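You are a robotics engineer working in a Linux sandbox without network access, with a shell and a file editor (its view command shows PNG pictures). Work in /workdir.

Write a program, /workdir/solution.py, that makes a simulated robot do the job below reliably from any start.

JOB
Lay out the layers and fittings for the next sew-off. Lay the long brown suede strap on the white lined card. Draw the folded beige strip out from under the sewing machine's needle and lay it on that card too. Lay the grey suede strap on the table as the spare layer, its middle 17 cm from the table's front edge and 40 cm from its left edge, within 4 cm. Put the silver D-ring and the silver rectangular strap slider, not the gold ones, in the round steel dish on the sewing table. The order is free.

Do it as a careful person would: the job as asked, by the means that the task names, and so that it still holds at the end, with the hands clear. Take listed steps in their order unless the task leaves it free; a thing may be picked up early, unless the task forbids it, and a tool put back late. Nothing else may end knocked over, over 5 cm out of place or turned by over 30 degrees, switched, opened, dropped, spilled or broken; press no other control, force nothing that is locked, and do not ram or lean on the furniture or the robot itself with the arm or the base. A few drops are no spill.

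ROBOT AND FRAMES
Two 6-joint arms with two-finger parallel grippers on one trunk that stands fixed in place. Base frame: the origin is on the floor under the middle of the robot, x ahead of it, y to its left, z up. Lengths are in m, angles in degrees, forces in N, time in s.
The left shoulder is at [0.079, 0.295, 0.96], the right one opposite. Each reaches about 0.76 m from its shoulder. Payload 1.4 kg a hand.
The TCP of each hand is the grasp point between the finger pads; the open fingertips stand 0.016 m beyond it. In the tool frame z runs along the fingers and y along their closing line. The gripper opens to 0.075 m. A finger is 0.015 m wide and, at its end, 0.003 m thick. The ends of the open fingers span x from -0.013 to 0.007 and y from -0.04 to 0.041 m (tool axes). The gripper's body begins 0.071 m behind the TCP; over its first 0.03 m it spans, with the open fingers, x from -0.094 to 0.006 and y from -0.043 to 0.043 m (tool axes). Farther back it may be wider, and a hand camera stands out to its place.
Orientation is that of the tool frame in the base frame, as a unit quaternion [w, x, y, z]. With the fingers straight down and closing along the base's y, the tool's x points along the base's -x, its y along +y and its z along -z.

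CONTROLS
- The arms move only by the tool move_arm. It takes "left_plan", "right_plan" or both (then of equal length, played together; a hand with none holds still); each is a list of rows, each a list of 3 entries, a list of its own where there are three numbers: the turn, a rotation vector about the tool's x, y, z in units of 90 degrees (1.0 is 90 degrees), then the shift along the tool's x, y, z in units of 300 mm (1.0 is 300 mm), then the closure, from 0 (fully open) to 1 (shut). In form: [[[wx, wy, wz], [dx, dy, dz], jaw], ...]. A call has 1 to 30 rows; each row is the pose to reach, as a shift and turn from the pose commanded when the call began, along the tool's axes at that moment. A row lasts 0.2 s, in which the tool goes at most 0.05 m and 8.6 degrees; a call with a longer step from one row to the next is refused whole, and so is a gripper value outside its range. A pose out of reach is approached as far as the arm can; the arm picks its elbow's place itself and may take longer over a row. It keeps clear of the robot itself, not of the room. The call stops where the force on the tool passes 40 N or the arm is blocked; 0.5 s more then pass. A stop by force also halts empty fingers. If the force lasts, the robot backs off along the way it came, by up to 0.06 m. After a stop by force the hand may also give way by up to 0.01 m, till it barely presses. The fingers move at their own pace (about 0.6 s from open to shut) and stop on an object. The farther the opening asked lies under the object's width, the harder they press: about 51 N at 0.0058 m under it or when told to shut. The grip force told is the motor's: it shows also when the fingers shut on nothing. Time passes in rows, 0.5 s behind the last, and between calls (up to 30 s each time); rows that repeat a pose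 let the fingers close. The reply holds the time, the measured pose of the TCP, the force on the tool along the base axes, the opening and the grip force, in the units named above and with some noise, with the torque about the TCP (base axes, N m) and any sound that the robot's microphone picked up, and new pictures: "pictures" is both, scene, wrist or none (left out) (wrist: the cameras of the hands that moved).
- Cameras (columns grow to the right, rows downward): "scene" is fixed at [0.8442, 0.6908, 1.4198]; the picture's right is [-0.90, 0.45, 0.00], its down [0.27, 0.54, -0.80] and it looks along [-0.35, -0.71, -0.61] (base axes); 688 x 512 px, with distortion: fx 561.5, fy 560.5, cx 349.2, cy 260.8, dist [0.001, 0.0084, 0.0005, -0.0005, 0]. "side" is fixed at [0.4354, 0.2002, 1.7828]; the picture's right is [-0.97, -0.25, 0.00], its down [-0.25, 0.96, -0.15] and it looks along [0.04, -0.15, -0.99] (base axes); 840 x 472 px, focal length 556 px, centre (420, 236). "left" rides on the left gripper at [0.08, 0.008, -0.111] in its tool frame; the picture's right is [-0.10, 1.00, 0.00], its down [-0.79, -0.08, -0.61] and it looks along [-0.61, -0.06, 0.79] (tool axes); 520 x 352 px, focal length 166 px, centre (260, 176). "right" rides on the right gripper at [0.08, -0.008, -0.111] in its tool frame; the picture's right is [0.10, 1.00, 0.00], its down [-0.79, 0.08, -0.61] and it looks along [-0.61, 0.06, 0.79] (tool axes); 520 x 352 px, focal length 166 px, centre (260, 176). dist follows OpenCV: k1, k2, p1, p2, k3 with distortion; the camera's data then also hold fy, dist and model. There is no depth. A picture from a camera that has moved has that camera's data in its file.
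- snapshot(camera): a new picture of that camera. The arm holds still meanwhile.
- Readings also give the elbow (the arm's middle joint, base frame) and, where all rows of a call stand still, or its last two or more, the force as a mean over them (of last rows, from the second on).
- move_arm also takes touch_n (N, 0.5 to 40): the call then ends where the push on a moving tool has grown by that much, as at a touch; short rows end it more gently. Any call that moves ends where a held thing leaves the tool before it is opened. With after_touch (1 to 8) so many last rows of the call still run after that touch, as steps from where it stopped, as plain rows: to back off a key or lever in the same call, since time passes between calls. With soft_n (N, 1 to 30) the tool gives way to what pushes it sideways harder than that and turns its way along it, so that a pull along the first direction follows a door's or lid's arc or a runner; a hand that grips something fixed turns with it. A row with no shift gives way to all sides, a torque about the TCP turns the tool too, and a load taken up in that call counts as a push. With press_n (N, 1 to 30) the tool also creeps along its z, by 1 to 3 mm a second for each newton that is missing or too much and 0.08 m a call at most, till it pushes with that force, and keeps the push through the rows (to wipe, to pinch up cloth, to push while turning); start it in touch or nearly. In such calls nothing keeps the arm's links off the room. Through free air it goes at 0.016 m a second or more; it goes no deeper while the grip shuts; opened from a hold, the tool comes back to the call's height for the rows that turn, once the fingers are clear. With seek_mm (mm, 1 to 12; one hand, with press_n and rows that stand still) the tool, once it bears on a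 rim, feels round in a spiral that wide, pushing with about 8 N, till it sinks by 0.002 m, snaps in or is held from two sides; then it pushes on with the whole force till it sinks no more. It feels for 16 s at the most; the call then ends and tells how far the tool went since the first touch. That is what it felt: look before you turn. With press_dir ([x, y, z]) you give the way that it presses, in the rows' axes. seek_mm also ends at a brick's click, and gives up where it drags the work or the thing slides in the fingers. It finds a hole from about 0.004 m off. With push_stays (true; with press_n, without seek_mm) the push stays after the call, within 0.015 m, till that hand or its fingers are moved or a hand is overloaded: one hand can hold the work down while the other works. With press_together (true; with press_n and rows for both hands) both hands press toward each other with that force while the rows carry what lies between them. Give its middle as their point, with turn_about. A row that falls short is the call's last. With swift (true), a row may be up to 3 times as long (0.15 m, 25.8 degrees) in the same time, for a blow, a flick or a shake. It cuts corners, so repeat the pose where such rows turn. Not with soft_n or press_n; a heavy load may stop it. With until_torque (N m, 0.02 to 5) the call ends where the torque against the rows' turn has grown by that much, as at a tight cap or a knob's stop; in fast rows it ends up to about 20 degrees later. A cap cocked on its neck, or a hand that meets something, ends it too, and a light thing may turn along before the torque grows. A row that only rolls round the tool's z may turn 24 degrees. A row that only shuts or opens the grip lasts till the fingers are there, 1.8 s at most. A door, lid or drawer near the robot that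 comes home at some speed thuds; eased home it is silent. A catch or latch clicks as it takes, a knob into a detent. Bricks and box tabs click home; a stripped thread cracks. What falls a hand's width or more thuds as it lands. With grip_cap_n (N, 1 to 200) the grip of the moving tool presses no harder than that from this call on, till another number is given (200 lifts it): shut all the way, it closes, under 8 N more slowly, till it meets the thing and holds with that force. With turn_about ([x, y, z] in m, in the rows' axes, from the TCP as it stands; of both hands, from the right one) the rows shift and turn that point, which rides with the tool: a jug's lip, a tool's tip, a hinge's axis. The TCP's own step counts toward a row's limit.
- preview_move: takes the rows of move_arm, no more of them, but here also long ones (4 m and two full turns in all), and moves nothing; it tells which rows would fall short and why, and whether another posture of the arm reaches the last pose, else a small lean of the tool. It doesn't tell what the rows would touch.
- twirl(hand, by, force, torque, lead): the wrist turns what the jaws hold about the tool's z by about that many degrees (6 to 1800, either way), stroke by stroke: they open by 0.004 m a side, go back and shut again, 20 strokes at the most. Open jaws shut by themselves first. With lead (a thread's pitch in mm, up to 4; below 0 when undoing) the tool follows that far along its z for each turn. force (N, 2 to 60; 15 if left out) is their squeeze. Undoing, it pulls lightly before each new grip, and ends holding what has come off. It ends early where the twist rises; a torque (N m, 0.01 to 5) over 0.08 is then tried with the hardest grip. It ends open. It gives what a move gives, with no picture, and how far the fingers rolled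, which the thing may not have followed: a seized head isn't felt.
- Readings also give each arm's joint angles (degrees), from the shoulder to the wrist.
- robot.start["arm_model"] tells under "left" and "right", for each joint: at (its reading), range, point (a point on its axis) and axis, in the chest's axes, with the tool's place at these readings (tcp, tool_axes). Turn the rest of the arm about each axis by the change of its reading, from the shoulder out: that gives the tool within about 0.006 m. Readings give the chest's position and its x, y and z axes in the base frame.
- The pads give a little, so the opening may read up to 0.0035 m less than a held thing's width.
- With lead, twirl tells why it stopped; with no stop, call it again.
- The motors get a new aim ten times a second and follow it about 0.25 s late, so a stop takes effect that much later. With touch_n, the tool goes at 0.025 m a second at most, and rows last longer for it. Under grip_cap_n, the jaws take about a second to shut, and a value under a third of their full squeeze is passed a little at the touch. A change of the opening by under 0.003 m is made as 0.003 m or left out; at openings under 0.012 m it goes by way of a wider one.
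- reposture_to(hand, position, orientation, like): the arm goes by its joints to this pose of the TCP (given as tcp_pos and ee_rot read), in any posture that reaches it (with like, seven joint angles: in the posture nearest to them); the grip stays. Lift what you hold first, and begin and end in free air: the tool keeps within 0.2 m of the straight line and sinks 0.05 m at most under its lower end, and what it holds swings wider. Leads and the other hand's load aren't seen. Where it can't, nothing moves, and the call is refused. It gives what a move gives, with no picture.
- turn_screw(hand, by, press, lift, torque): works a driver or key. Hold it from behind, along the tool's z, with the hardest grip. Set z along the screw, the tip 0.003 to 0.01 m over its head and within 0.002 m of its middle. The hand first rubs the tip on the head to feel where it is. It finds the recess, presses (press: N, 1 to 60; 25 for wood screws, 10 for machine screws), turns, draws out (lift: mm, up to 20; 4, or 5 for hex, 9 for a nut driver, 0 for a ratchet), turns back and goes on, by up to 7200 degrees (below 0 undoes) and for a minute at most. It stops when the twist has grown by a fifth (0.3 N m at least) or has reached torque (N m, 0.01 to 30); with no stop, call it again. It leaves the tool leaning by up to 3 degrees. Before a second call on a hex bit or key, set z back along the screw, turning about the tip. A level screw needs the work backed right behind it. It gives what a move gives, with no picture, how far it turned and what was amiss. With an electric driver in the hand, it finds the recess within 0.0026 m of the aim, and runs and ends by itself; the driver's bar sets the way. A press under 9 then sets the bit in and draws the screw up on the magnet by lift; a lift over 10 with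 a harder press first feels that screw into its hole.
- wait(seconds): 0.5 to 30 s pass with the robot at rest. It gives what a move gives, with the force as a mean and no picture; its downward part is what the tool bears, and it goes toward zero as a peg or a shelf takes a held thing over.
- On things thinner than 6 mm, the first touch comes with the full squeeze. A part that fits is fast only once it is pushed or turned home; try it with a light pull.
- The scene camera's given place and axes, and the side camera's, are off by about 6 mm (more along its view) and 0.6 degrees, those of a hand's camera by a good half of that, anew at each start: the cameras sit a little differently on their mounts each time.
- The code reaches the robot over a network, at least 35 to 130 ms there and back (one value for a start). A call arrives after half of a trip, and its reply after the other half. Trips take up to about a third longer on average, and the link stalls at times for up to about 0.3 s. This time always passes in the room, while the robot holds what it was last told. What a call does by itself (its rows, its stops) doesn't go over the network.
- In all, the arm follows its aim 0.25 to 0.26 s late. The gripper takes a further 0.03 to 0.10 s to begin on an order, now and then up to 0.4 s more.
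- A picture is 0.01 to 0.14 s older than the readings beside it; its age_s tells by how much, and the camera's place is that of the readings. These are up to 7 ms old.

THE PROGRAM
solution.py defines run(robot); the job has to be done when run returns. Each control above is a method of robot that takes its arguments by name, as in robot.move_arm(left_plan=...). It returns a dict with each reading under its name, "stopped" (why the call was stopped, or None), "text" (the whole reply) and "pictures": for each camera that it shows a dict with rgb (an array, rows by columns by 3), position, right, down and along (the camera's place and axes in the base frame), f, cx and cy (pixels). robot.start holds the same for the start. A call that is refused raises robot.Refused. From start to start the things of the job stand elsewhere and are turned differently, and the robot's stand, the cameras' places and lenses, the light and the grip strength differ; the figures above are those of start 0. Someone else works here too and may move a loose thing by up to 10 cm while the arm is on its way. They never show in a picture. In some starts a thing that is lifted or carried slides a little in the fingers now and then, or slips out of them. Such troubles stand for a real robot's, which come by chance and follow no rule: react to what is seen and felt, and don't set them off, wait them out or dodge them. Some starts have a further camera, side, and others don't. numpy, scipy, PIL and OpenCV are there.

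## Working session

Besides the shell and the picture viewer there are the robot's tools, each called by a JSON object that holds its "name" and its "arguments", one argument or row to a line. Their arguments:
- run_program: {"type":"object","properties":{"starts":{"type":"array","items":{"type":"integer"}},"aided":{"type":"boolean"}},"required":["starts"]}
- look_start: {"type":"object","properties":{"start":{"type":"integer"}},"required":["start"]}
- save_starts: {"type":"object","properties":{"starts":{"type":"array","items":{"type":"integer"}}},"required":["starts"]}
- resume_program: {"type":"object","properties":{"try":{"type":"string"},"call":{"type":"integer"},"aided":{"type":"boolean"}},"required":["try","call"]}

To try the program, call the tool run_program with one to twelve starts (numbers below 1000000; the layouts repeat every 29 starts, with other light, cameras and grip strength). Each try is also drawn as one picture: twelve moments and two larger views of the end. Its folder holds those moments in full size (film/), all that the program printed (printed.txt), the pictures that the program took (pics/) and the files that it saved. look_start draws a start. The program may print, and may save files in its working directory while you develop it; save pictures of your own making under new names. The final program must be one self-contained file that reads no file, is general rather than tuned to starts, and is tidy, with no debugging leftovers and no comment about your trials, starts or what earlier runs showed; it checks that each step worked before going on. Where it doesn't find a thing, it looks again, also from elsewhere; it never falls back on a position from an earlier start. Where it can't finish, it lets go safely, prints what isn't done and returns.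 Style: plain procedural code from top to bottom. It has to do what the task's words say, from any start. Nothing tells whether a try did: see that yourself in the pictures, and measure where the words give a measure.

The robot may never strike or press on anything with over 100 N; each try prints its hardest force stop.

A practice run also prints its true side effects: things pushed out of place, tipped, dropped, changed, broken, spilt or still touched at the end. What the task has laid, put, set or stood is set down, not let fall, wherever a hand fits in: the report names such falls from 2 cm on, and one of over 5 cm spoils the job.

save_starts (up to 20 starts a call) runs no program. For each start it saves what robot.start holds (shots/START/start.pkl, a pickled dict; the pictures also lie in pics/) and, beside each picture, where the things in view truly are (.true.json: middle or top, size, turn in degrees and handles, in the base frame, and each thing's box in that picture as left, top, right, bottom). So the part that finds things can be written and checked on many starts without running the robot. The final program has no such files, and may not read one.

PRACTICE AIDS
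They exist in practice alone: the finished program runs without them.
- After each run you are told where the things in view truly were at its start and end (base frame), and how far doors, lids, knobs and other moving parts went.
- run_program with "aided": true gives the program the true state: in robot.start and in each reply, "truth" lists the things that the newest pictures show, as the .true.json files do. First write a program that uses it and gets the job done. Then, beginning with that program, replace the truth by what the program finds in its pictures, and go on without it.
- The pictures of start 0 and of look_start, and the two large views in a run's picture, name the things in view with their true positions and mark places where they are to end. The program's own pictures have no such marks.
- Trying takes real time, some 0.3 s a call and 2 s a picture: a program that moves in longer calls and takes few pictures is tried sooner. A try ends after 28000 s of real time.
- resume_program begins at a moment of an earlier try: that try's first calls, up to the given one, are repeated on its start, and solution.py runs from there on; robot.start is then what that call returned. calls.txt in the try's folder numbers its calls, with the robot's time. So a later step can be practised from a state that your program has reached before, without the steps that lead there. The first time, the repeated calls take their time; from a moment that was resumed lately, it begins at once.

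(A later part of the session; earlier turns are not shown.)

```bash
cd /workdir/dev && cat p1_base.py
```

```text
"""Lay out the suede layers and the silver fittings on the sewing table.

The hand cameras first survey the table, which also shows how far each hand truly is from its
readings. Each thing is then looked at from close by, pinched, carried low, set down and checked.
Lengths are in m and angles in radians; a "place" is (x, y, yaw) in the base frame.
"""
import cv2
import numpy as np
from scipy.spatial import KDTree
from scipy.spatial.transform import Rotation, Slerp

DEG = np.pi / 180
UP = np.array([0.0, 0.0, 1.0])
HANDS = ("left", "right")

# The table and the things on it. Table axes start at its front left corner, x going back, y left.
TABLE_Z = 0.76
TABLE_SIZE = (0.85, 1.52)
SPARE_SPOT = (0.17, -0.40)
BED_Z = TABLE_Z + 0.061
DISH_RADIUS, DISH_HEIGHT, DISH_FLOOR = 0.075, 0.042, 0.014
CARD, BROWN, GREY, STRIP = "card", "brown strap", "grey strap", "beige strip"
RING, SLIDER, DISH, TABLE = "D-ring", "strap slider", "dish", "table"
FITTINGS = (RING, SLIDER)
DESTINATION = {RING: DISH, SLIDER: DISH, BROWN: CARD, GREY: TABLE, STRIP: CARD}
COVERS = {CARD: (BROWN, STRIP), BROWN: (STRIP,)}
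SIZE = {CARD: (0.127, 0.076), BROWN: (0.150, 0.045), GREY: (0.150, 0.045), STRIP: (0.126, 0.038),
        RING: (0.031, 0.025), SLIDER: (0.036, 0.031), DISH: (0.150, 0.150)}
RING_WAIST = (0, -0.003)  # where the D-ring is widest
TOP = {CARD: 0.001, BROWN: 0.002, GREY: 0.002, STRIP: 0.014, RING: 0.002, SLIDER: 0.002, DISH: DISH_HEIGHT, TABLE: 0}

# The sewing machine's bed, head, tension dial and pillar, as boxes (low and high corner) in the axes of
# the strip's near end: x runs along the strip to the needle, z is the height above the floor.
MACHINE = "machine"
MACHINE_BOXES = np.array([[[-0.027, -0.295, 0.76], [0.17, 0.085, BED_Z]], [[0.036, -0.295, 0.875], [0.13, 0.04, 1.15]],
                          [[0.012, -0.055, 0.908], [0.05, -0.021, 0.944]], [[0.002, -0.36, 0.76], [0.13, -0.075, 1.1]]])

# The strip is taken in two steps. Held by its fold, it is slid along the bed till it is clear of the needle;
# then it is pinched on its flat part and lifted off. Each step has the distances from the strip's end that
# will do, the best tilt and opening of the hand, and its path (how far toward the table's front, how far up).
DRAW = {"depths": np.arange(0, 0.015, 0.002), "tilt": 62 * DEG, "gap": 0.062,
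        "path": ((0.035, 0.016), (0.095, 0.016), (0.070, 0.004))}
LIFT = {"depths": (0.026, 0.030, 0.034), "tilt": 44 * DEG, "gap": 0.075, "path": ((0.02, 0.025), (0.085, 0.031))}

# Brightness, blueness and redness, as logarithms of the ratio to the table top's.
COLOUR = {CARD: (0.10, 0.30, -0.07), BROWN: (-0.78, -0.41, 0.33), GREY: (-0.29, 0.09, -0.015),
          TABLE: (0.7, -0.15, 0.02)}
COLOUR_WEIGHT = np.array([0.6, 2.5, 4.0], np.float32)
SHADOW_PROOF = np.array([[0.35, -0.37, 0], [0, 2.5, 0], [0, 0, 4.0]], np.float32)

LEAST_SCORE = {CARD: 0.3, BROWN: 0.4, GREY: 0.35, STRIP: 0.35, RING: 0.6, SLIDER: 0.6, DISH: 0.55, MACHINE: 0.35}
LEAST_SCORE_IN_DISH = {"expected": 0.42, "unexpected": 0.54}

# Each hand's survey: a spot's distance from the front edge and from the arm's foot toward the other arm,
# the camera's distance from it, and the hand's heading toward the other arm and its tilt, in degrees.
SURVEY = [(0.10, -0.15, 0.34, -20, 0), (0.12, 0.0, 0.23, 50, 0), (0.10, 0.14, 0.22, -45, 0), (0.12, 0.30, 0.32, 20, 0),
          (0.30, 0.22, 0.36, 10, 20)]

# The shelf that carries the arms (middle, half size), and the hand in tool axes.
SHELF = np.array([[0.028, 0.0, 0.83], [0.128, 0.43, 0.032]])
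CAMERA = np.array([0.08, 0.0, -0.111])
TIP_CORNERS = np.array([[0.0055, -0.0395, 0.016], [0.0055, 0.0395, 0.016]])
TIP = np.array([0.0, 0.0, 0.016])
WRIST = np.array([-0.044, 0.0, -0.183])
FULL_GAP, EMPTY_GAP = 0.075, 0.0003
FULL_SQUEEZE, FOLD_SQUEEZE = 200, 6  # in N; the strip's fold is held without crushing it, or it may catch on a finger
TILTS = np.arange(-25, 46, 5) * DEG
PARKED = np.radians([-35, 8, 88, 78, 90, 0])
STEADY_BEND = 35 * DEG  # with a straighter elbow the arm sways and misjudges forces
JOINTS = [0, 1, 3, 4, 5, 6]
FINGER_BALLS = np.array([[-0.003, 0.003, 0.008, 0.009], [-0.007, 0.008, -0.012, 0.015], [-0.015, 0.012, -0.035, 0.021],
                         [-0.005, 0.02, -0.057, 0.018], [-0.042, 0.02, -0.058, 0.02], [-0.08, 0.02, -0.058, 0.018]])
HAND_BALLS = np.array([[-0.015, 0.022, -0.083, 0.026], [-0.073, 0.022, -0.083, 0.026], [-0.044, 0.005, -0.125, 0.034],
                       [0.03, 0.005, -0.125, 0.022], [0.082, 0.012, -0.122, 0.022]])


# ---------------------------------------------------------------- geometry

def turn(vector):
    return Rotation.from_rotvec(vector).as_matrix()


def turn_vector(matrix):
    return Rotation.from_matrix(matrix).as_rotvec()


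def wrap(angle, period=2 * np.pi):
    return (angle + period / 2) % period - period / 2


def axes_of(place):
    return np.array([[np.cos(place[2]), np.sin(place[2])], [-np.sin(place[2]), np.cos(place[2])]])


def to_local(place, xy):
    return (np.asarray(xy)[..., :2] - place[:2]) @ axes_of(place).T


def to_base(place, xy):
    return np.asarray(xy) @ axes_of(place) + place[:2]


def at_height(xy, z):
    xy = np.asarray(xy)[..., :2]
    return np.concatenate([xy, np.broadcast_to(z, xy.shape[:-1])[..., None]], -1)


def box_distance(local, half):
    """Signed distance of points from a box that is centred on the origin."""
    over = np.abs(local) - half
    return np.linalg.norm(np.maximum(over, 0), axis=-1) + np.minimum(over.max(-1), 0)


def inside_table(table, xy):
    """How far points lie inside the table's outline."""
    half = np.array(TABLE_SIZE) / 2
    return -box_distance(to_local(table, xy) - half * [1, -1], half)


def footprint_distance(world, name, xy):
    """Signed distance of points from a thing's outline."""
    local = to_local(world[name], xy)
    return np.linalg.norm(local, axis=-1) - DISH_RADIUS if name == DISH else box_distance(local, np.array(SIZE[name]) / 2)


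# ---------------------------------------------------------------- the arms' kinematics

def read_arm(start, hand):
    """The arm's model in the base frame, with its errors still unknown."""
    model, chest = start["arm_model"][hand], np.array(start["chest position"])
    axes = np.array(model["axis"])[JOINTS]
    return {"at": np.radians(model["at"])[JOINTS], "range": np.radians(model["range"])[JOINTS],
            "point": np.array(model["point"])[JOINTS] + chest,
            "axis": axes / np.linalg.norm(axes, axis=1, keepdims=True),
            "tcp": model["tcp"] + chest, "tool": turn(turn_vector(np.transpose(model["tool_axes"]))),
            "joint error": np.zeros(6), "shift": np.zeros(3), "mount error": np.zeros(3)}


def forward(arm, joints, true=True):
    """TCP, tool axes, joint places and joint axes at rows of joint readings: truly, or as read."""
    change = np.atleast_2d(joints) - arm["at"] + true * arm["joint error"]
    rotation = np.tile(np.eye(3), (len(change), 1, 1))
    shift = np.tile(true * arm["shift"], (len(change), 1))
    points, axes = [], []
    for j in range(6):
        points.append(rotation @ arm["point"][j] + shift)
        axes.append(rotation @ arm["axis"][j])
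        rotation = rotation @ turn(change[:, j, None] * arm["axis"][j])
        shift = points[-1] - rotation @ arm["point"][j]
    return rotation @ arm["tcp"] + shift, rotation @ arm["tool"], np.stack(points, 1), np.stack(axes, 1)


def inverse(arm, tips, tools, joints=None, bend=0.0):
    """Joint readings that truly bring the fingertips to these poses, and whether each is reached.

    Where a joint comes to its end, or the elbow to this least bend, the hand's direction gives way before its place does.
    """
    tools = np.reshape(tools, (-1, 3, 3))
    if joints is None:
        wrists = tips + tools @ WRIST - arm["point"][0]
        joints = np.tile(np.radians([0, 40, 75, 45, 90, 0]), (len(tools), 1))
        joints[:, 0] = np.arctan2(wrists[:, 1], wrists[:, 0]) * arm["axis"][0, 2]
    low, high = arm["range"].T + np.radians([[3, 3, 16, 4, 8, 4], [-3, -3, -12, -4, -8, -4]])
    low[2] = max(low[2], bend)
    for _ in range(25):
        tcp, tool, points, axes = forward(arm, joints)
        reached = tcp + tool @ TIP
        miss = np.c_[tips - reached, 0.05 * turn_vector(tools @ tool.transpose(0, 2, 1))]
        jacobian = np.concatenate([np.cross(axes, reached[:, None] - points), 0.05 * axes], 2)
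        for _ in range(2):
            step = np.linalg.solve(jacobian @ jacobian.transpose(0, 2, 1) + 1e-4 * np.eye(6), jacobian @ miss[..., None])[..., 0]
            jacobian[(joints <= low) & (step < 0) | (joints >= high) & (step > 0)] = 0
        joints = np.clip(joints + step / np.maximum(1, 2 * np.abs(step).max(1, keepdims=True)), low, high)
    return joints, np.linalg.norm(miss, axis=1) < 0.0004


def hand_axes(heading, tilt, lean=0.0):
    """Tool axes: fingers down and closing across the heading, then tilted ahead and leant sideways."""
    angles = np.stack(np.broadcast_arrays(heading, lean, -np.asarray(tilt)), -1)
    return Rotation.from_euler("ZXY", angles).as_matrix() @ np.diag([-1.0, 1.0, -1.0])


def body_spheres(arm, joints, gap=FULL_GAP, load=()):
    """Centres and radii of balls that cover the load, hand, forearm and upper arm at rows of joint readings."""
    tcp, tool, points, axes = forward(arm, joints)
    half = np.vstack([FINGER_BALLS + [0, gap / 2, 0, 0], HAND_BALLS])
    balls = np.vstack([*load, half, half * [1, -1, 1, 1]])
    hand = tcp[:, None] + balls[:, :3] @ tool.transpose(0, 2, 1)
    wrist = points[:, 4, None] + axes[:, 4, None] * arm["axis"][0, 2] * np.array([[0.03], [-0.02]])
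    share = np.linspace(0, 1, 6)[:, None]
    links = [points[:, j, None] * share + points[:, j + 1, None] * (1 - share) for j in (2, 1)]
    return np.concatenate([hand, wrist, *links], 1), np.concatenate([balls[:, 3], [0.04] * 2, [0.045] * 12])
```

```bash
cd /workdir/dev && python3 final.py && cmp ../solution.py final_053.py && echo same; cat p4_move.py
```

```text
1470 lines; longest 129 ; over 130: 0 ; triple blanks 0
same
# ---------------------------------------------------------------- planning poses and paths

def room_around(world, centres, radii):
    """The least distance of each pose's balls from the table, the shelf, the dish and the machine."""
    eased = centres + 0.015 * UP * (radii < 0.016)[:, None]
    distances = [np.maximum(eased[..., 2] - TABLE_Z, -inside_table(world[TABLE], centres)),
                 box_distance(centres - SHELF[0], SHELF[1])]
    if DISH in world:
        radius = np.linalg.norm(centres[..., :2] - world[DISH][:2], axis=-1)
        distances.append(np.hypot(radius - DISH_RADIUS + 0.002, np.maximum(centres[..., 2] - TABLE_Z - DISH_HEIGHT, 0)))
    if MACHINE in world:
        local = at_height(to_local(world[MACHINE], centres), 0)
        for (low, high), heights in zip(MACHINE_BOXES, (eased, centres, centres, centres)):
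            distances.append(box_distance(local + heights * UP - (low + high) / 2, (high - low) / 2))
    else:
        distances.append(np.maximum(0.3 - to_local(world[TABLE], centres)[..., 0], centres[..., 2] - 1.15))
    return (np.min(distances, 0) - radii).min(-1)


def pose_costs(world, hand, tips, tools, gap=FULL_GAP, margin=0.013):
    """How awkward each pose is: near the joints' limits or near something; infinite if it can't be taken."""
    arm = world["arms"][hand]
    joints, reached = inverse(arm, tips, tools)
    centres, radii = body_spheres(arm, joints, gap)
    own = np.linalg.norm(centres[:, :-14, None] - centres[:, None, -6:], axis=-1) - radii[:-14, None] - radii[-6:]
    room = np.minimum(room_around(world, centres, radii), own.min((1, 2)))
    slack = np.minimum(joints - arm["range"][:, 0], arm["range"][:, 1] - joints) - np.radians([0, 0, 15, 0, 10, 0])
    costs = np.maximum(1 - slack / np.radians([15, 15, 22, 15, 15, 15]), 0).sum(1)
    costs += 12 * np.maximum(STEADY_BEND - joints[:, 2], 0)
    costs += 100 * np.maximum(margin - room, 0) + 200 * np.maximum(0.003 - room, 0)
    return np.where(reached & (room > -0.001), costs, np.inf)


def grid_of(*values):
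    return [axis.ravel() for axis in np.meshgrid(*values, indexing="ij")]


def plan_look(world, hand, spot, distance, heading, tilt):
    """Cost and pose for seeing a spot ahead of the fingertips and past the shelf, as near to this heading and tilt as can be."""
    swings, tilts = grid_of(np.arange(-120, 121, 15) * DEG, np.arange(-20, 51, 10) * DEG)
    tools = hand_axes(heading + swings, tilts)
    sights = tools @ (distance * np.array([-0.29, 0, 0.957]))
    tips = spot - sights - tools @ (CAMERA - TIP)
    passing = spot + sights * (SHELF[:, 2].sum() - spot[2]) / sights[:, 2:]
    costs = pose_costs(world, hand, tips, tools, margin=0.035) + np.abs(swings) + 2 * np.abs(tilts - tilt)
    costs += 40 * np.maximum(0.07 - box_distance(passing - SHELF[0], SHELF[1]), 0)
    best = costs.argmin()
    return costs[best], tips[best], tools[best]


def plan_path(world, hand, goal, height):
    """Rows of joints on the way to the goal: straight and at this height, but bent up and back round what is in the way."""
    arm, start, share = world["arms"][hand], joints_of(world, hand), np.linspace(0, 1, 41)[:, None]
    joints = start + share * (goal - start)
    tcps, tools = forward(arm, joints)[:2]
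    swept, foot = tcps + tools @ TIP, arm["point"][0, :2]
    tips = swept[0] + share * (swept[-1] - swept[0])
    radius = np.linalg.norm(tips[:, :2] - foot, axis=1, keepdims=True)
    tips[:, :2] = foot + (tips[:, :2] - foot) * np.maximum(1, min(radius[0, 0], radius[-1, 0], 0.33) / radius)
    tips[:, 2] = np.maximum(tips[:, 2], TABLE_Z + height)
    centres, radii = body_spheres(arm, joints, gap_of(world, hand), world["load"])
    margin = np.minimum(0.016, np.min(room_around(world, centres[[0, -1]], radii) - 0.001 + 0.1 * np.c_[share, 1 - share], 1))
    amounts, detours = np.arange(0, 0.2, 0.005), []
    for way in (UP, np.append(-axes_of(world[TABLE])[0], 0.7)):
        clear = room_around(world, centres + (tips - swept)[:, None] + amounts[:, None, None, None] * way, radii) > margin
        needed = (amounts[clear.argmax(0)] - np.maximum(np.linalg.norm(tips[:, None] - tips, axis=-1) - 0.015, 0)).max(1)
        if clear.any(0).all():
            detours.append(needed[:, None] * way)
    if not detours:
        raise RuntimeError("there is no clear path for the %s hand" % hand)
    detour = min(detours, key=lambda shifts: np.abs(shifts * [2, 2, 1]).max())
    say("  detour", detour[np.abs(detour).sum(1).argmax()].round(3)) if np.abs(detour).max() > 0.04 else 0
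    return np.vstack([start, inverse(arm, tips + detour, tools, joints, min(start[2], goal[2], STEADY_BEND))[0], goal])


# ---------------------------------------------------------------- moving

def tip_pose(arm, joints):
    """Where the fingertips truly are at these joint readings, and the tool's axes."""
    (tcp,), (tool,) = forward(arm, joints)[:2]
    return tcp + tool @ TIP, tool


def pose_of(world, hand):
    return tip_pose(world["arms"][hand], joints_of(world, hand))


def send(world, hand, rows, **options):
    """Play rows on one hand; tells whether it got through all of them.

    If it didn't, its command is set to the pose that it comes to rest in.
    """
    robot = world["robot"]
    reading = world["reading"] = robot.move_arm(**{hand + "_plan": rows}, **options)
    if not reading["stopped"] and "out of reach" not in reading["text"]:
        return True
    say("SHORT", [line for line in reading["text"].split("\n") if "out of reach" in line])
    wait(world, 2.0)
    rest, world["command"][hand] = world["reading"], joints_of(world, hand)
    world["reading"] = robot.reposture_to(hand=hand, position=rest[hand + "_tcp_pos"], orientation=rest[hand + "_ee_rot"],
                                          like=rest[hand + "_joint angles"])
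    if reading["stopped"]:
        raise RuntimeError("the %s hand was stopped (%s)" % (hand, reading["stopped"]))
    return False


def follow(world, hand, path, step):
    """Lead the arm's command through rows of joint readings, easing in and out; tells whether it got through.

    A row goes one step at most, and less where the elbow is nearly straight.
    """
    path = np.vstack([world["command"][hand], path])
    tcps, tools = forward(world["arms"][hand], path, False)[:2]
    turns = np.linalg.norm(turn_vector(tools[1:] @ tools[:-1].transpose(0, 2, 1)), axis=1)
    bends = np.abs(np.diff(np.log(np.maximum(path[:, 2] / DEG - 10, 5))))
    lengths = np.max([np.linalg.norm(np.diff(tcps, axis=0), axis=1) / step, turns / min(8 * DEG, 6 * step), bends / 0.12], 0)
    progress = np.append(0, np.cumsum(lengths + 1e-6))
    stops = np.linspace(0, progress[-1], int(np.ceil(progress[-1] / 19)) + 1)
    for first, last in zip(stops, stops[1:]):
        phases = np.linspace(0, np.pi, int(np.ceil((last - first) * np.pi / 2)) + 1)
        marks = np.minimum(first + (last - first) * (1 - np.cos(phases)) / 2, last)
        places = np.transpose([np.interp(marks, progress, column) for column in tcps.T])
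        axes = Slerp(progress, Rotation.from_matrix(tools))(marks).as_matrix()
        spins, shifts = turn_vector(axes[0].T @ axes[1:]) / (90 * DEG), (places[1:] - places[0]) @ axes[0] / 0.3
        if not send(world, hand, [[spin, shift, world["jaw"][hand]] for spin, shift in zip(spins.tolist(), shifts.tolist())]):
            return False
    world["command"][hand] = path[-1]
    return True


def joints_for(world, hand, tip, tool):
    (joints,), _ = inverse(world["arms"][hand], tip, tool)
    if np.linalg.norm(tip_pose(world["arms"][hand], joints)[0] - tip) > 0.01:
        raise RuntimeError("the %s hand can't reach its pose" % hand)
    return joints


def slide(world, hand, tip, tool, step=0.015):
    """Command a straight move to a pose, which ends any pressing."""
    follow(world, hand, joints_for(world, hand, tip, tool), step)


def nudge(world, hand, tip, tool):
    """Add to the command what the soft joints fall short of a pose by, as far as their ranges allow."""
    arm, command = world["arms"][hand], world["command"][hand]
    (now, axes), (aim, aim_axes) = pose_of(world, hand), tip_pose(arm, command)
    joints, _ = inverse(arm, aim + tip - now, tool @ axes.T @ aim_axes, command[None], min(command[2], STEADY_BEND))
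    follow(world, hand, joints, 0.015)


def settle(world, hand, tip, tool, within):
    for _ in range(4):
        now, axes = pose_of(world, hand)
        if np.linalg.norm(tip - now) < within and np.linalg.norm(turn_vector(tool @ axes.T)) < 8 * within:
            return
        nudge(world, hand, tip, tool)
    if np.linalg.norm(tip - pose_of(world, hand)[0]) > within + 0.01:
        raise RuntimeError("the %s hand doesn't get to its pose" % hand)


def go_to(world, hand, joints, height, step):
    if not any(follow(world, hand, plan_path(world, hand, joints, height), step) for _ in range(3)):
        raise RuntimeError("the %s arm doesn't get through" % hand)


def travel(world, hand, tip, tool, height=0.06, within=0.02):
    """Go to a pose by a clear path, with the other arm out of the way."""
    other, joints = HANDS[hand == "left"], joints_for(world, hand, tip, tool)
    if not world["parked"][other]:
        park(world, other)
    world["parked"][hand] = False
    go_to(world, hand, joints, height, 0.025 if world["load"] else 0.045)
    settle(world, hand, *tip_pose(world["arms"][hand], joints), within)


def park(world, hand):
    """Fold the arm away to its own side, well above the table."""
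    go_to(world, hand, PARKED, 0.06, 0.048)
    world["parked"][hand] = True


def park_both(world):
    for hand in HANDS:
        if not world["parked"][hand]:
            attempt(park, world, hand)


def set_gap(world, hand, gap, squeeze=FULL_SQUEEZE):
    """Open or shut the fingers."""
    jaw = float(np.clip(1 - gap / FULL_GAP, 0, 1))
    if jaw != world["jaw"][hand]:
        world["jaw"][hand] = jaw
        send(world, hand, [[[0, 0, 0], [0, 0, 0], jaw]] * 2, grip_cap_n=squeeze)


def gap_of(world, hand):
    return world["reading"][hand + "_finger_gap"]


def touch_down(world, hand, tip, tool, below, above):
    """Sink to a pose in small steps till the hand stops following, within so much below and above the pose."""
    stalls, height = 0, pose_of(world, hand)[0][2] - tip[2]
    for _ in range(25):
        nudge(world, hand, tip + (height - 0.005) * UP, tool)
        before, height = height, pose_of(world, hand)[0][2] - tip[2]
        lag = tip[2] + height - tip_pose(world["arms"][hand], world["command"][hand])[0][2]
        stalls = stalls + 1 if before - height < 0.0012 and lag > 0.004 else 0
        if height < -below or lag > 0.04 or height < above and stalls >= (1 if height < 0.002 else 2):
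            break
    say("touch", (pose_of(world, hand)[0] - tip).round(4), stalls, round(lag, 3))
    return height


def ease_up(world, hand, tool, rise):
    """Stop pressing, and make sure that the hand has risen this little."""
    tip = pose_of(world, hand)[0] + rise * UP
    slide(world, hand, tip, tool)
    for _ in range(4):
        if pose_of(world, hand)[0][2] < tip[2] - 0.002:
            nudge(world, hand, tip, tool)


def back_off(world, hand, distance):
    """Draw the hand back along its fingers, or straight up where the arm can't do that."""
    tip, tool = pose_of(world, hand)
    for away in (tip - distance * tool[:, 2], tip + distance * UP, tip + distance / 3 * UP):
        if np.isfinite(pose_costs(world, hand, away[None], tool[None], gap_of(world, hand))[0]):
            slide(world, hand, away, tool)
            return settle(world, hand, away, tool, 0.02)


def wait(world, seconds):
    world["reading"] = world["robot"].wait(seconds=seconds)


def take_picture(world, camera):
    """A new picture; a hand is first given time to stop swinging."""
    if camera in HANDS:
        wait(world, 1.0)
    return develop(world, camera, world["robot"].snapshot(camera=camera)["pictures"][camera])
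```

```bash
cd /workdir/dev && cat p6_job.py
```

```text
# ---------------------------------------------------------------- keeping track of the things

def find(world, picture, name, near=None):
    """The thing's place and score in this picture, or None if it doesn't show clearly."""
    if name in FITTINGS:
        found = find_fittings(world, picture, near).get(name)
    else:
        found = find_dish(world, picture, near) if name == DISH else find_sheet(world, picture, name, near)
    say("  find", picture["name"], name, found and (found["place"].round(3), round(found["score"], 2))) if near is not None else 0
    return found if found and found["score"] > LEAST_SCORE[name] else None


def update(world, picture, name, near=None):
    """Note where a thing shows near a spot or its last place; tells whether it showed."""
    near = world.get(name) if near is None else near
    found = picture and near is not None and find(world, picture, name, near)
    if found:
        world[name] = found["place"]
    return bool(found)


def glance(world, name, cameras):
    """Look whether a thing is still where it was, with these cameras till one shows it; tells whether one did."""
    return any(update(world, take_picture(world, camera), name) for camera in cameras)


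def is_near(world, name, spot, distance):
    return name in world and footprint_distance(world, name, spot) < distance


def shows_in_dish(world, picture, name):
    """Whether this picture shows the fitting in the dish; notes its place if so."""
    least = LEAST_SCORE_IN_DISH["expected" if is_in_place(world, name) else "unexpected"]
    found = update(world, picture, DISH) and find_in_dish(world, picture, name)
    say("  in dish", name, found and (found["place"].round(3), round(found["score"], 2)))
    if found and found["score"] > least:
        world[name] = found["place"]
        return True
    return False


def look_at(world, spot, distance, heading, tilt=0.0, hands=HANDS):
    """A picture of a spot by the hand that gets there best, or None if none does."""
    plans = {hand: plan_look(world, hand, spot, distance, world[TABLE][2] + heading * DEG, tilt * DEG) for hand in hands}
    hand = min(plans, key=lambda key: plans[key][0] + 0.7 * world["parked"][key])
    cost, tip, tool = plans[hand]
    if not np.isfinite(cost) or not attempt(travel, world, hand, tip, tool):
        return None
    set_gap(world, hand, FULL_GAP)
    return take_picture(world, hand)


def fixed_views(world):
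    """Pictures of the fixed cameras, each taken when it is asked for, with the arms out of the way."""
    park_both(world)
    for camera in world["camera errors"]:
        yield take_picture(world, camera)


def views_of(world, spot, small=False, tilt=0):
    """Pictures of a spot, each taken when it is asked for: by the fixed cameras if they will do, then from three sides."""
    if not small:
        yield from fixed_views(world)
    for heading in (0, 50, -50):
        picture = look_at(world, spot, 0.22 if small else 0.28, heading, tilt)
        if picture:
            yield picture


def sight(world, picture, name, near):
    """Whether a picture shows the thing near this spot, on the table or in the dish; notes its place if so."""
    if name in FITTINGS and is_near(world, DISH, near, 0.05) and shows_in_dish(world, picture, name):
        return True
    found = update(world, picture, name, near)
    if found and name in FITTINGS and is_near(world, DISH, world[name], -0.015):
        del world[DISH]  # there is bare table where the dish was
    return found


def search(world, name):
    """Look for a thing all along the table's front; forget it if it isn't there."""
    spots = to_base(world[TABLE], [(0.17, -along) for along in np.arange(0.1, 1.4, 0.17)])
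    last = world.pop(name, world[TABLE])
    for count, spot in enumerate(sorted(spots, key=lambda spot: np.linalg.norm(spot - last[:2]))):
        picture = look_at(world, at_height(spot, TABLE_Z), 0.22 if name in FITTINGS else 0.28, (0, 50, -50)[count % 3])
        if sight(world, picture, name, spot):
            return
    raise RuntimeError("the %s can't be found" % name)


def note_strip_end(world, pictures):
    """Note where these pictures show the strip's end on the machine; its first place also tells where the machine stands.

    A fixed camera may be dazzled or have the machine in its way, so each is also left out in turn.
    """
    groups = [[picture for picture in pictures if picture["name"] != camera] for camera in (None, *world["camera errors"])]
    found = max((find_strip_end(world, group) for group in groups if group), key=lambda each: each["score"])
    say("strip end", found["place"], found["score"], to_local(world[TABLE], found["place"]))
    if found["score"] > LEAST_SCORE[MACHINE]:
        world["strip end"] = found["place"]
        world.setdefault(MACHINE, found["place"])


def look_for_strip_end(world):
    """Look at the machine from several sides, or for it along the table, till the strip's end shows."""
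    spots = [world[MACHINE][:2]] if MACHINE in world else to_base(world[TABLE], [(0.35, -0.75), (0.35, -0.5), (0.35, -1.0)])
    for spot in spots:
        if "strip end" not in world:
            note_strip_end(world, list(views_of(world, at_height(spot, BED_Z), tilt=20)))


def survey(world):
    """Find the table, look over its front half with both hands, calibrate, and find the things."""
    shots = world["reading"]["pictures"]
    for names in (["scene"], shots, shots):
        pictures = [develop(world, name, shots[name]) for name in names]
        world[TABLE] = find_table(world, pictures)
    note_best(world, DISH, [find(world, picture, DISH) for picture in pictures if picture["name"] not in HANDS], 0.05)
    for hand, inward in zip(HANDS, (-1, 1)):
        foot = to_local(world[TABLE], world["arms"][hand]["point"][0])
        for back, across, distance, heading, tilt in SURVEY:
            spot = at_height(to_base(world[TABLE], (back, foot[1] + inward * across)), TABLE_Z)
            pictures.append(look_at(world, spot, distance, heading * inward, tilt, [hand]))
    pictures = [picture for picture in (*pictures, *fixed_views(world)) if picture]
    calibrate(world, pictures)
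    for name in (DISH, RING, SLIDER):
        note_best(world, name, [find(world, picture, name) for picture in pictures], 0.015)
    for picture in pictures:  # the dish may have been moved meanwhile, so the latest sight of it counts
        update(world, picture, DISH)
    world["offcuts"] = find_offcuts(world, pictures)
    note_strip_end(world, pictures)
    say({name: world[name].round(3) for name in SIZE if name in world})


def is_in_place(world, name):
    """Whether a thing, where it was last seen, lies as the job asks."""
    if name not in world or DESTINATION[name] not in world:
        return False
    local = to_local(world[DESTINATION[name]], world[name])
    if name == GREY:
        return np.linalg.norm(local - SPARE_SPOT) < 0.03
    return np.linalg.norm(local / (DISH_RADIUS - 0.015 if name in FITTINGS else (0.042, 0.034))) < 1


def inspect(world, names):
    """See where these things, which lay together when last seen, are now.

    Unless they show in their places, more views are taken, and the place in the midst of all is believed.
    """
    places = {name: [] for name in names if name in world}
    if not places:
        return
    for picture in views_of(world, at_height(world[list(places)[0]], TABLE_Z), names[0] in FITTINGS):
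        for name, seen in places.items():
            if sight(world, picture, name, world[name]):
                seen.insert(0, world[name])
                world[name] = min(seen, key=lambda place: np.linalg.norm((seen - place)[:, :2], axis=1).sum())
        if all(seen and (name == CARD or is_in_place(world, name)) for name, seen in places.items()):
            return
    for name, seen in places.items():
        if not seen and name != CARD:
            attempt(search, world, name)


# ---------------------------------------------------------------- moving the things

def come_down(world, pinch, leeway=0.009):
    """Bring the open fingers down round a thing; gives how far above the pinch they stop."""
    hand, tip, tool = pinch["hand"], pinch["tip"], pinch["tool"]
    slide(world, hand, tip + 0.014 * UP, tool, 0.012)
    settle(world, hand, tip + np.clip(pose_of(world, hand)[0][2] - tip[2], 0.007, 0.014) * UP, tool, 0.004)
    return touch_down(world, hand, tip, tool, leeway, 0.008)


def grip(world, name, pinch, height, squeeze=FULL_SQUEEZE):
    """Shut the fingers, which have come down to this height, and check that they hold the thing.

    Suede that buckles downward lifts the soft arm, and then hangs that far below the fingertips.
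    """
    hand = pinch["hand"]
    if height > 0.01:
        raise RuntimeError("the fingers met something beside the %s" % name)
    if name not in (BROWN, GREY):  # fingertips that press hard skid as they shut
        slide(world, hand, pose_of(world, hand)[0] - 0.006 * UP, pinch["tool"])
    set_gap(world, hand, 0, squeeze)
    say("gap", gap_of(world, hand), world["reading"][hand + "_finger_force"], (pose_of(world, hand)[0] - pinch["tip"]).round(4))
    if gap_of(world, hand) <= (0.015 if name in FITTINGS else 0.003 if squeeze == FOLD_SQUEEZE else EMPTY_GAP):
        raise RuntimeError("the fingers missed the %s" % name)
    ahead = np.append(pinch["tool"][[1, 0], 1] * [1, -1], 0) @ pinch["tool"]
    middle = TIP + (0.004 if name in FITTINGS else 0.015) * UP @ pinch["tool"]  # a fitting may swivel and hang down
    spread = np.linspace(-1, 1, 7) * (SIZE[name][0] / 2 - 0.015) - pinch["offset"]
    world["load"] = [np.append(middle + along * ahead, 0.015) for along in spread]
    world["pinch"] = dict(pinch, hang=max(pose_of(world, hand)[0][2] - pinch["tip"][2] - height, 0))


def holds(world, hand):
    return world["jaw"][hand] == 1 and gap_of(world, hand) > EMPTY_GAP


def pick_up(world, name):
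    """Bring a hand over the thing and look, till it lies where the pinch is planned; pinch and lift it."""
    for _ in range(5):
        pinch, planned = plan_pinch(world, name), world[name]
        hand = pinch["hand"]
        travel(world, hand, pinch["tip"] + 0.055 * UP, pinch["tool"], within=0.008)
        set_gap(world, hand, FULL_GAP)
        picture = take_picture(world, hand)
        if is_near(world, DISH, planned, 0.13) and not update(world, picture, DISH):
            glance(world, DISH, world["camera errors"])
        for other in FITTINGS:
            if other != name and is_near(world, other, planned, 0.08) and not is_in_place(world, other):
                update(world, picture, other)
        if not update(world, picture, name):
            inspect(world, [name])
        if name not in world or DESTINATION[name] not in world or is_in_place(world, name):
            return
        if np.linalg.norm(world[name][:2] - planned[:2]) < 0.015:
            pinch = plan_pinch(world, name, [hand])
            travel(world, hand, pinch["tip"] + 0.04 * UP, pinch["tool"], 0.04)
            set_gap(world, hand, pinch["gap"])
            grip(world, name, pinch, come_down(world, pinch))
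            rise = DISH_HEIGHT + 0.025 if is_near(world, DISH, planned, 0.04) else 0.028
            return slide(world, hand, pinch["tip"] + rise * UP, pinch["tool"])
    raise RuntimeError("the %s doesn't stay put" % name)


def draw_out(world):
    """Slide the strip by its fold out from under the needle, and let go of it there, on the machine's bed."""
    pinch, end = plan_pinch(world, STRIP, step=DRAW), world["strip end"]
    hand, tip, tool = pinch["hand"], pinch["tip"], pinch["tool"]
    travel(world, hand, tip + path_of(world, DRAW)[1], tool, 0.08, 0.006)
    set_gap(world, hand, pinch["gap"])
    del world["strip end"]
    grip(world, STRIP, pinch, come_down(world, pinch), FOLD_SQUEEZE)
    tip = pose_of(world, hand)[0]
    world["bed level"] = np.clip(tip[2], BED_Z, BED_Z + 0.013)
    drawn = to_local(world[MACHINE], end)[0] * np.append(axes_of(world[MACHINE])[0], 0)
    for shift in path_of(world, DRAW):
        slide(world, hand, tip - drawn + shift, tool, 0.008)
        DEV.get("tell", lambda w: 0)(world)
    settle(world, hand, tip - drawn + shift, tool, 0.003)
    if not holds(world, hand):
        raise RuntimeError("the %s slipped out of the fingers" % STRIP)
    say("drawn", gap_of(world, hand), (pose_of(world, hand)[0] - tip).round(4))
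    world["strip end"], world["load"] = end + np.append((pose_of(world, hand)[0] - tip)[:2], 0), []
    set_gap(world, hand, pinch["gap"])
    DEV.get("tell", lambda w: 0)(world)
    ease_up(world, hand, tool, 0.01)


def lift_off(world):
    """Pinch the drawn strip on its flat part and lift it off the machine's bed."""
    pinch = plan_pinch(world, STRIP, [hand for hand in HANDS if not world["parked"][hand]] or HANDS, LIFT)
    hand, tip, tool = pinch["hand"], pinch["tip"], pinch["tool"]
    travel(world, hand, tip + path_of(world, LIFT)[0], tool, 0.08)
    set_gap(world, hand, pinch["gap"])
    del world["strip end"]
    DEV.get("tell", lambda w: 0)(world)
    height = come_down(world, pinch, 0)
    if height > 0.002:  # the fingers stand on the bed's edge instead of reaching down before it
        pinch.update(tip=tip - 0.008 * np.append(axes_of(world[MACHINE])[0], 0), offset=pinch["offset"] - 0.008)
        height = come_down(world, pinch, 0)
    grip(world, STRIP, pinch, height)
    world["pinch"]["hang"] = np.clip(pose_of(world, hand)[0][2] - world["bed level"] + 0.01, 0, world["pinch"]["hang"])
    for shift in path_of(world, LIFT):
        DEV.get("tell", lambda w: 0)(world)
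        slide(world, hand, pinch["tip"] + shift, tool, 0.01)


def hover(world, name, lay):
    """Carry the held thing, low, to just above where it is to be laid."""
    height = 0.045 if name in FITTINGS else (0.045 if name == STRIP else 0.03) + world["pinch"]["hang"]
    travel(world, world["pinch"]["hand"], lay["tip"] + height * UP, lay["tool"], min(height, 0.04), 0.008)


def carry(world, name):
    """Carry the held thing to its goal, or to a free spot if it can't be laid there now; gives the way to lay it."""
    pinch, destination, fixed = world["pinch"], DESTINATION[name], list(world["camera errors"])[::-1]
    if destination != TABLE:
        glance(world, destination, fixed)
    for _ in range(4):
        goal = goal_of(world, name)
        lay = plan_lay(world, pinch["hand"], goal, pinch)
        say("lay cost %.1f tilt %d heading %d" % (lay["cost"], lay["tilt"] / DEG, lay["heading"] / DEG))
        if not np.isfinite(lay["cost"]):
            break
        hover(world, name, lay)
        shown = destination == TABLE or glance(world, destination, [pinch["hand"], *fixed])
        if destination == DISH and not shown:  # unlike the card, it can't be hidden by what is held
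            del world[DISH]
            break
        if np.linalg.norm(goal_of(world, name)["place"][:2] - goal["place"][:2]) < 0.006:
            return lay
    return carry_aside(world, name)


def carry_aside(world, name):
    lay = plan_stopover(world, world["pinch"]["hand"], name, world["pinch"])
    hover(world, name, lay)
    return lay


def set_down(world, name, lay):
    """Lower the held thing till it rests, and let go with the fingertips just clear, so that they drag nothing along."""
    hand, hang = world["pinch"]["hand"], world["pinch"]["hang"]
    touch_down(world, hand, lay["tip"] + hang * UP, lay["tool"], 0.005, 0.014)
    clearance = max(0.003, (0.011 if name == STRIP else 0.007) - hang) + 0.03 * abs(lay["tool"][2, 1])
    ease_up(world, hand, lay["tool"], 0.003 if name in FITTINGS else clearance)
    if not holds(world, hand):
        raise RuntimeError("the %s slipped out of the fingers" % name)
    say("release", gap_of(world, hand), (pose_of(world, hand)[0] - lay["tip"]).round(4))
    note_dropped(world, name)
    let_go(world, name, hand, gap_of(world, hand) + 0.014 if name in FITTINGS else 0.046, 0.07)


def let_go(world, name, hand, gap, distance):
    """Open the fingers and draw the hand back. If suede stays caught on a fingertip, push it off with the other finger."""
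    tip, tool = pose_of(world, hand)
    for narrow in (0.02, 0.01, 0.02, 0, 0.02):
        set_gap(world, hand, gap)
        before = name not in FITTINGS and take_picture(world, hand)
        back_off(world, hand, distance)
        if not before or not rides_along(world, before, take_picture(world, hand)):
            return
        slide(world, hand, tip, tool)
        settle(world, hand, tip, tool, 0.004)
        set_gap(world, hand, narrow)
    raise RuntimeError("the %s stays caught on a finger" % name)


def note_dropped(world, name):
    """The held thing has left the hand; note where to look for it, unless that is on the machine."""
    tip, tool = pose_of(world, world["pinch"]["hand"])
    heading = np.arctan2(-tool[0, 1], tool[1, 1])
    middle = to_base(np.append(tip[:2], heading), (-world["pinch"]["offset"], 0))
    if name != STRIP or name in world or to_local(world[MACHINE], middle)[0] < -0.04:
        world[name] = np.append(middle, heading)
    world["load"] = []


def transfer(world, name):
    """Move one thing to its goal, unless it turns out to lie there."""
    if DESTINATION[name] not in world:
        search(world, DESTINATION[name])
    if name == STRIP and name not in world:
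        look_for_strip_end(world)
    if name == STRIP and "strip end" in world:
        if to_local(world[MACHINE], world["strip end"])[0] > -0.05:
            draw_out(world)
        lift_off(world)
    else:
        if name not in world:
            search(world, name)
        if not is_in_place(world, name):
            pick_up(world, name)
    if world["load"]:
        set_down(world, name, carry(world, name))


def put_aside(world, name):
    set_down(world, name, carry_aside(world, name))


def recover(world, name):
    """After a mishap, put down what is still held, or note where it fell, and draw the hand clear."""
    hand = world["pinch"]["hand"] if world["load"] else None
    wait(world, 1.5)
    if hand and holds(world, hand):
        attempt(put_aside, world, name)
    if world["load"] and holds(world, hand):
        tip, tool = pose_of(world, hand)
        attempt(set_down, world, name, {"tip": at_height(tip, TABLE_Z), "tool": tool})
    if world["load"]:
        note_dropped(world, name)
    for hand in HANDS:
        if not world["parked"][hand]:
            world["mishaps"].append((name, hand))
            gap = max(gap_of(world, hand), 0.03 if name in FITTINGS else 0.055)
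            attempt(set_gap, world, hand, gap)
            attempt(let_go, world, name, hand, gap, 0.09 if name == STRIP else 0.06)


def attempt(action, world, *arguments):
    """Do a step; tells whether it went without a mishap."""
    try:
        action(world, *arguments)
    except (RuntimeError, world["robot"].Refused) as mishap:
        print("Mishap: %s." % mishap)
        return False
    return True


def lay_out(world):
    """Move each thing till it is seen in its place; then look all over once more, and mend what isn't right."""
    tries = dict.fromkeys(DESTINATION, 0)
    for _ in range(3):
        for name in DESTINATION:
            while not is_in_place(world, name) and tries[name] < 6:
                tries[name] += 1
                say("=====", name)
                if not attempt(transfer, world, name):
                    recover(world, name)
                inspect(world, [name, CARD] if DESTINATION[name] == CARD else [name])
        say("===== final")
        for names in ([STRIP, BROWN, CARD], [GREY], FITTINGS):
            inspect(world, names)
        if all(is_in_place(world, name) for name in DESTINATION):
            return


def run(robot):
    start = robot.start
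    world = {"robot": robot, "reading": start, "arms": {hand: read_arm(start, hand) for hand in HANDS},
             "camera errors": {name: np.zeros(6) for name in start["pictures"] if name not in HANDS},
             "jaw": dict.fromkeys(HANDS, 0.0), "parked": dict.fromkeys(HANDS, False),
             "load": [], "mishaps": [], "bed level": BED_Z + 0.005}
    world["command"] = {hand: joints_of(world, hand) for hand in HANDS}
    DEV["world"] = world
    if attempt(survey, world):
        attempt(lay_out, world)
    park_both(world)
    missing = [name for name in DESTINATION if not is_in_place(world, name)]
    print("Not done: %s." % ", ".join(missing) if missing else "All is laid out.")
```

```bash
cd /workdir/dev && cat p5_plan.py; cat t_setdown.py t_setdown2.py; cat build.sh devwrap.py
```

```text
# ---------------------------------------------------------------- choosing how to pinch and where to lay

def things_besides(world, name):
    return [other for other in SIZE if other != name and other in world]


def free_room(world, name, middles, yaw):
    """How far a thing would lie from other things and from the table's edge, with its middle at each spot."""
    grid = np.stack(np.meshgrid(np.linspace(-0.5, 0.5, 9), [-0.5, 0, 0.5]), -1).reshape(-1, 1, 2)
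    points = middles + to_base(np.array([0, 0, yaw]), grid * SIZE[name])
    distances = [footprint_distance(world, other, points) for other in things_besides(world, name)]
    return np.min([inside_table(world[TABLE], points), *distances], (0, 1))


def goal_of(world, name):
    """Where a thing is to lie: its place, the height there, and how much its direction matters.

    The strip and the brown strap lie along the card, each on its own half, with their edges overlapping.
    """
    table = world[TABLE]
    if name in FITTINGS:
        place = np.append(world[DISH][:2] + (0.022 if name == RING else -0.022) * axes_of(table)[1], 0)
        return {"place": place, "z": TABLE_Z + DISH_FLOOR, "aligned": 0}
    if name == GREY:
        shifts = np.transpose(grid_of(*[np.arange(-3, 4) * 0.006] * 2))
        middles = to_base(table, SPARE_SPOT + shifts)
        merits = np.minimum(free_room(world, GREY, middles, table[2]), 0.012) - 0.5 * np.linalg.norm(shifts, axis=1)
        return {"place": np.append(middles[merits.argmax()], table[2]), "z": TABLE_Z, "aligned": 1}
    other = to_local(world[CARD], world.get(STRIP if name == BROWN else BROWN, table))[1]
    across = -np.copysign(np.clip(0.030 - abs(other), 0.011, 0.016) if name == STRIP else 0.015, other)
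    return {"place": np.append(to_base(world[CARD], (0, across)), world[CARD][2]), "z": TABLE_Z + TOP[CARD], "aligned": 4}


def choice(choices, costs):
    return {key: values[costs.argmin()] for key, values in dict(choices, cost=costs).items()}


def swings_to(world, hand, tools):
    return np.linalg.norm(turn_vector(tools @ pose_of(world, hand)[1].T), axis=1)


def pinch_choices(world, hand, name):
    """Ways to pinch a thing that lies on the table: a fitting by its sides, a layer across its width."""
    place, fitting = world[name], name in FITTINGS
    if fitting:
        turns, skews, offsets, tilts = grid_of(np.arange(4) * 90 * DEG, np.arange(-30, 31, 15) * DEG, [0.0], TILTS)
    else:
        turns, skews, offsets, tilts = grid_of([0, np.pi], np.arange(-15, 16, 15) * DEG, np.arange(-2, 3) * 0.02, TILTS)
    tools = hand_axes(place[2] + turns + skews, tilts)
    tips = at_height(to_base(place, np.c_[offsets, 0 * offsets] + (RING_WAIST if name == RING else 0)), TABLE_Z)
    widths = np.abs(np.c_[np.sin(turns + skews), np.cos(turns + skews)]) @ (SIZE[name] if fitting else (0.015, SIZE[name][1]))
    gaps = np.minimum(widths + 0.022, FULL_GAP)
    costs = pose_costs(world, hand, tips, tools, gaps.mean()) + 0.05 * swings_to(world, hand, tools)
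    costs += 2.5 * np.abs(skews) + 20 * np.abs(offsets) + 2 * (tilts - 5 * DEG) ** 2
    swept = tips[:, :2] + (np.linspace(-0.5, 0.5, 9)[:, None] * (gaps + 0.006))[..., None] * tools[:, :2, 1]
    costs += 100 * np.maximum(0.008 - inside_table(world[TABLE], swept).min(0), 0)
    for other in things_besides(world, name):
        room = footprint_distance(world, other, swept).min(0)
        if other == DISH:
            costs[room < 0.004] = np.inf
        else:
            costs += np.clip(0.016 - room, 0, 0.02) * (60 if other == CARD else 150)
    return {"cost": costs, "tip": tips, "tool": tools, "tilt": tilts, "gap": gaps, "offset": offsets * np.cos(turns)}


def path_of(world, step):
    """The hand's shifts from where it pinches the strip in this step."""
    return [np.append(-drawn * axes_of(world[MACHINE])[0], lifted) for drawn, lifted in step["path"]]


def bed_choices(world, hand, step):
    """Ways to pinch the strip on the machine's bed, with the hand tilted so far that it clears the machine's head."""
    skews, tilts, depths = grid_of(np.arange(-40, 41, 5) * DEG, step["tilt"] + np.arange(-10, 17, 2) * DEG, step["depths"])
    tips = at_height(to_base(world["strip end"], np.c_[depths, 0 * depths]), world["bed level"] - 0.008 * (step is LIFT))
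    tools = hand_axes(world[MACHINE][2] + skews, tilts)
    shallow = depths.max() - depths + SIZE[STRIP][1] / 2 * np.abs(np.sin(skews))
    costs = 1.5 * np.abs(skews) + (100 * shallow) ** 2 + 2 * np.abs(tilts - step["tilt"])
    costs += pose_costs(world, hand, tips, tools, step["gap"])
    costs += 0.3 * sum(pose_costs(world, hand, tips + shift, tools, 0.04) for shift in path_of(world, step))
    if BROWN in world:  # the hand's camera passes low over the table, and may drag the strap off the card
        cameras = tips + tools @ (HAND_BALLS[-1, :3] - TIP) + np.array([0 * UP, *path_of(world, step)])[:, None]
        apart = np.hypot(np.maximum(footprint_distance(world, BROWN, cameras), 0), cameras[..., 2] - TABLE_Z)
        costs += 150 * np.maximum(0.044 - apart, 0).max(0)
    gaps, offsets = np.full(len(tips), step["gap"]), depths - SIZE[STRIP][0] / 2
    return {"cost": costs, "tip": tips, "tool": tools, "tilt": tilts, "gap": gaps, "offset": offsets}


def lay_choices(world, hand, goal, offset):
    """Ways to lay a thing that is held so far ahead of its middle."""
    turns, tilts, leans = grid_of(np.arange(0, 360, 10) * DEG, TILTS, np.array([-12, 0, 12]) * DEG)
    headings = goal["place"][2] + turns
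    tools = hand_axes(headings, tilts, leans)
    tips = at_height(goal["place"][:2] + offset * np.c_[np.cos(headings), np.sin(headings)], goal["z"])
    costs = pose_costs(world, hand, tips, tools, 0.03) + 4 * np.abs(leans) + goal["aligned"] * np.abs(np.sin(turns))
    return {"cost": costs, "tip": tips, "tool": tools, "tilt": tilts, "heading": headings}


def plan_lay(world, hand, goal, pinch):
    """The best way to lay what this pinch holds, keeping it as level as it lay."""
    lays = lay_choices(world, hand, goal, pinch["offset"])
    return choice(lays, lays["cost"] + 3 * np.abs(lays["tilt"] - pinch["tilt"]) + 0.1 * swings_to(world, hand, lays["tool"]))


def plan_pinch(world, name, hands=HANDS, step=None):
    """The best hand and pinch, on the table or for a step on the machine's bed.

    A pinch that can't go on to the thing's goal, or a hand that has failed at it, is taken only for want of a better one.
    """
    plans = []
    for hand in hands:
        pinches = bed_choices(world, hand, step) if step else pinch_choices(world, hand, name)
        lays = lay_choices(world, hand, goal_of(world, name), -0.02 if step else 0.0)
        tipped = (step is not DRAW) * np.abs(lays["tilt"] - pinches["tilt"][:, None])
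        costs = pinches["cost"] + np.minimum((lays["cost"] + 3 * tipped).min(1), 8)
        costs += 0.2 * world["parked"][hand] + 0.6 * world["mishaps"].count((name, hand))
        plans.append(dict(choice(pinches, costs), hand=hand))
    pinch = min(plans, key=lambda plan: plan["cost"])
    say("pinch", name, pinch["hand"], "cost %.1f tilt %d offset %.3f" % (pinch["cost"], pinch["tilt"] / DEG, pinch["offset"]))
    if not np.isfinite(pinch["cost"]):
        raise RuntimeError("no hand can get at the %s" % name)
    return pinch


def plan_stopover(world, hand, name, pinch):
    """A way to lay a held thing on a free spot of the table, as near to both arms as can be."""
    middles = to_base(world[TABLE], np.transpose(grid_of(np.arange(0.06, 0.21, 0.02), np.arange(-1.3, -0.1, 0.03))))
    middles = middles[free_room(world, name, middles, world[TABLE][2]) > 0.025]
    far = np.max([np.linalg.norm(middles - arm["point"][0, :2], axis=1) for arm in world["arms"].values()], 0)
    for middle in middles[far.argsort()[::3]]:
        lay = plan_lay(world, hand, {"place": np.append(middle, world[TABLE][2]), "z": TABLE_Z, "aligned": 4}, pinch)
        if lay["cost"] < 3:
            return lay
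    raise RuntimeError("there is no free spot for the %s" % name)


from t_see import *
import os, re, multiprocessing as mp
def one(run):
    try: L=pickle.load(open(run+'/log.pkl','rb')); T=open(run+'/say.txt').read().split('\n')
    except Exception: return []
    out=[]; name=None
    for j,line in enumerate(T):
        m=re.match(r'(\d+) ===== (.*)',line)
        if m: name=m.group(2)
        m=re.match(r'(\d+) touch \[(.*?)\] (\d+) (\S+)',line)
        if m and j+1<len(T) and ' release ' in T[j+1]:
            end=int(m.group(1)); hfin=float(m.group(2).split()[2]); lagfin=float(m.group(4))
            i=end-1
            while L[i][0]=='move_arm' and L[i][3] is None: i-=1
            k=i
            while L[k][3] is None: k-=1
            W=L[k][3]; h='left' if 'left_plan' in L[end-1][1] else 'right'
            # integrate the command backwards: shifts along the commanded axes are close to the measured ones
            rows=[]; T0={}
            for q in range(k-3,min(end+6,len(L))):
                n,kw,r,_=L[q]
                for t in r.get('truth') or []:
                    if t['name']=='job card': T0['card']=np.array([*t['centre'][:2],t['yaw']])
                    if t['name']=='folded suede strip': T0['strip']=np.array(t['centre'])
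                if 'left_tcp_pos' not in r: continue
                W['reading']=r; tip,tool=pose_of(W,h)
                st=[t for t in r.get('truth') or [] if t['name']=={BROWN:'suede strap',GREY:'suede strap',STRIP:'folded suede strip',RING:'D-ring',SLIDER:'strap slider'}.get(name)]
                z=min(st,key=lambda t:np.linalg.norm(np.array(t['centre'])-tip))['centre'][2] if st else np.nan
                dz=(read_pose(W,h)[1]@np.array(kw[h+'_plan'][-1][1])*0.3)[2] if h+'_plan' in kw else 0
                rows.append(dict(q=q,n=n,tip=tip,dz=dz,F=r[h+'_force'][2],z=z,card=T0.get('card'),gap=r[h+'_finger_gap']))
            out.append(dict(run=os.path.basename(run),name=name,hand=h,end=end,first=i+1,hfin=hfin,lagfin=lagfin,rows=rows,hang=W.get('pinch',{}).get('hang')))
    return out
if __name__=='__main__':
    import os
    runs=sorted(r for r in glob.glob('/workdir/runs/0[345]*') if int(r[14:17])>=39)
    with mp.Pool(2) as P: R=sum(P.map(one,runs),[])
    pickle.dump(R,open('/tmp/setdown.pkl','wb')); print(len(R))
import pickle,numpy as np,sys
R=pickle.load(open('/tmp/setdown.pkl','rb'))
for s in R:
    if s['name']!=sys.argv[1]: continue
    rows=[r for r in s['rows'] if s['first']<=r['q']<s['end']]; zf=rows[-1]['tip'][2]
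    c0=rows[0]['card']; c1=s['rows'][-1]['card']; ce=rows[-1]['card']
    lag=s['lagfin']; lags=[]
    for a,b in zip(rows[::-1],rows[-2::-1]+[None]):
        lags.append(lag)
        if b: lag-= (a['tip'][2]-b['tip'][2])-a['dz']
    lags=lags[::-1]
    print(s['run'][:3]+s['run'][9:],'hang%2d'%(s['hang']*1000 if s['hang'] is not None else -1),'card %2d/%2d'%(np.linalg.norm((ce-c0)[:2])*1000,np.linalg.norm((c1-c0)[:2])*1000) if c0 is not None else '',' '.join('%d,%d,%d'%(round((r['tip'][2]-zf+s['hfin'])*1000),round(l*1000),round(r['F'])) for r,l in list(zip(rows,lags))[-8:]))
#!/bin/bash
cd /workdir/dev
cat p1_base.py p2_see.py p3_cal.py p4_move.py p5_plan.py p6_job.py "$@" devwrap.py > ../solution.py
python3 -m py_compile ../solution.py


# ======== development only
import pickle, time, traceback
DEV = {"log": [], "t0": time.time()}
np.set_printoptions(suppress=True, linewidth=200, precision=4)
def say(*a):
    print(len(DEV["log"]), *a, file=open("say.txt", "a"))
class _Spy:
    def __init__(self, robot):
        self._r = robot; self.start = robot.start; self.Refused = robot.Refused
        DEV["log"].append(("start", {}, robot.start, None))
    def __getattr__(self, name):
        def call(**k):
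            r = getattr(self._r, name)(**k)
            w = DEV.get("world", {})
            snap = pickle.loads(pickle.dumps({a: b for a, b in w.items() if a not in ("robot", "reading", "pictures")})) if name == "snapshot" or r.get("stopped") else None
            DEV["log"].append((name, k, r, snap))
            if r.get("stopped") and "as much as was asked" not in r["stopped"]: say("STOP", r["stopped"][:200])
            return r
        return call
_run = run
_print = print
def print(*a, **k):
    _print(*a, **k)
    if "file" not in k: say("PRINT", *a)
def run(robot):
    try:
        _run(_Spy(robot))
    except Exception:
        say(traceback.format_exc()); _print(traceback.format_exc()[-400:])
    finally:
        say("cpu", round(time.process_time()), "real", round(time.time() - DEV["t0"]))
        pickle.dump(DEV["log"], open("log.pkl", "wb"))
```

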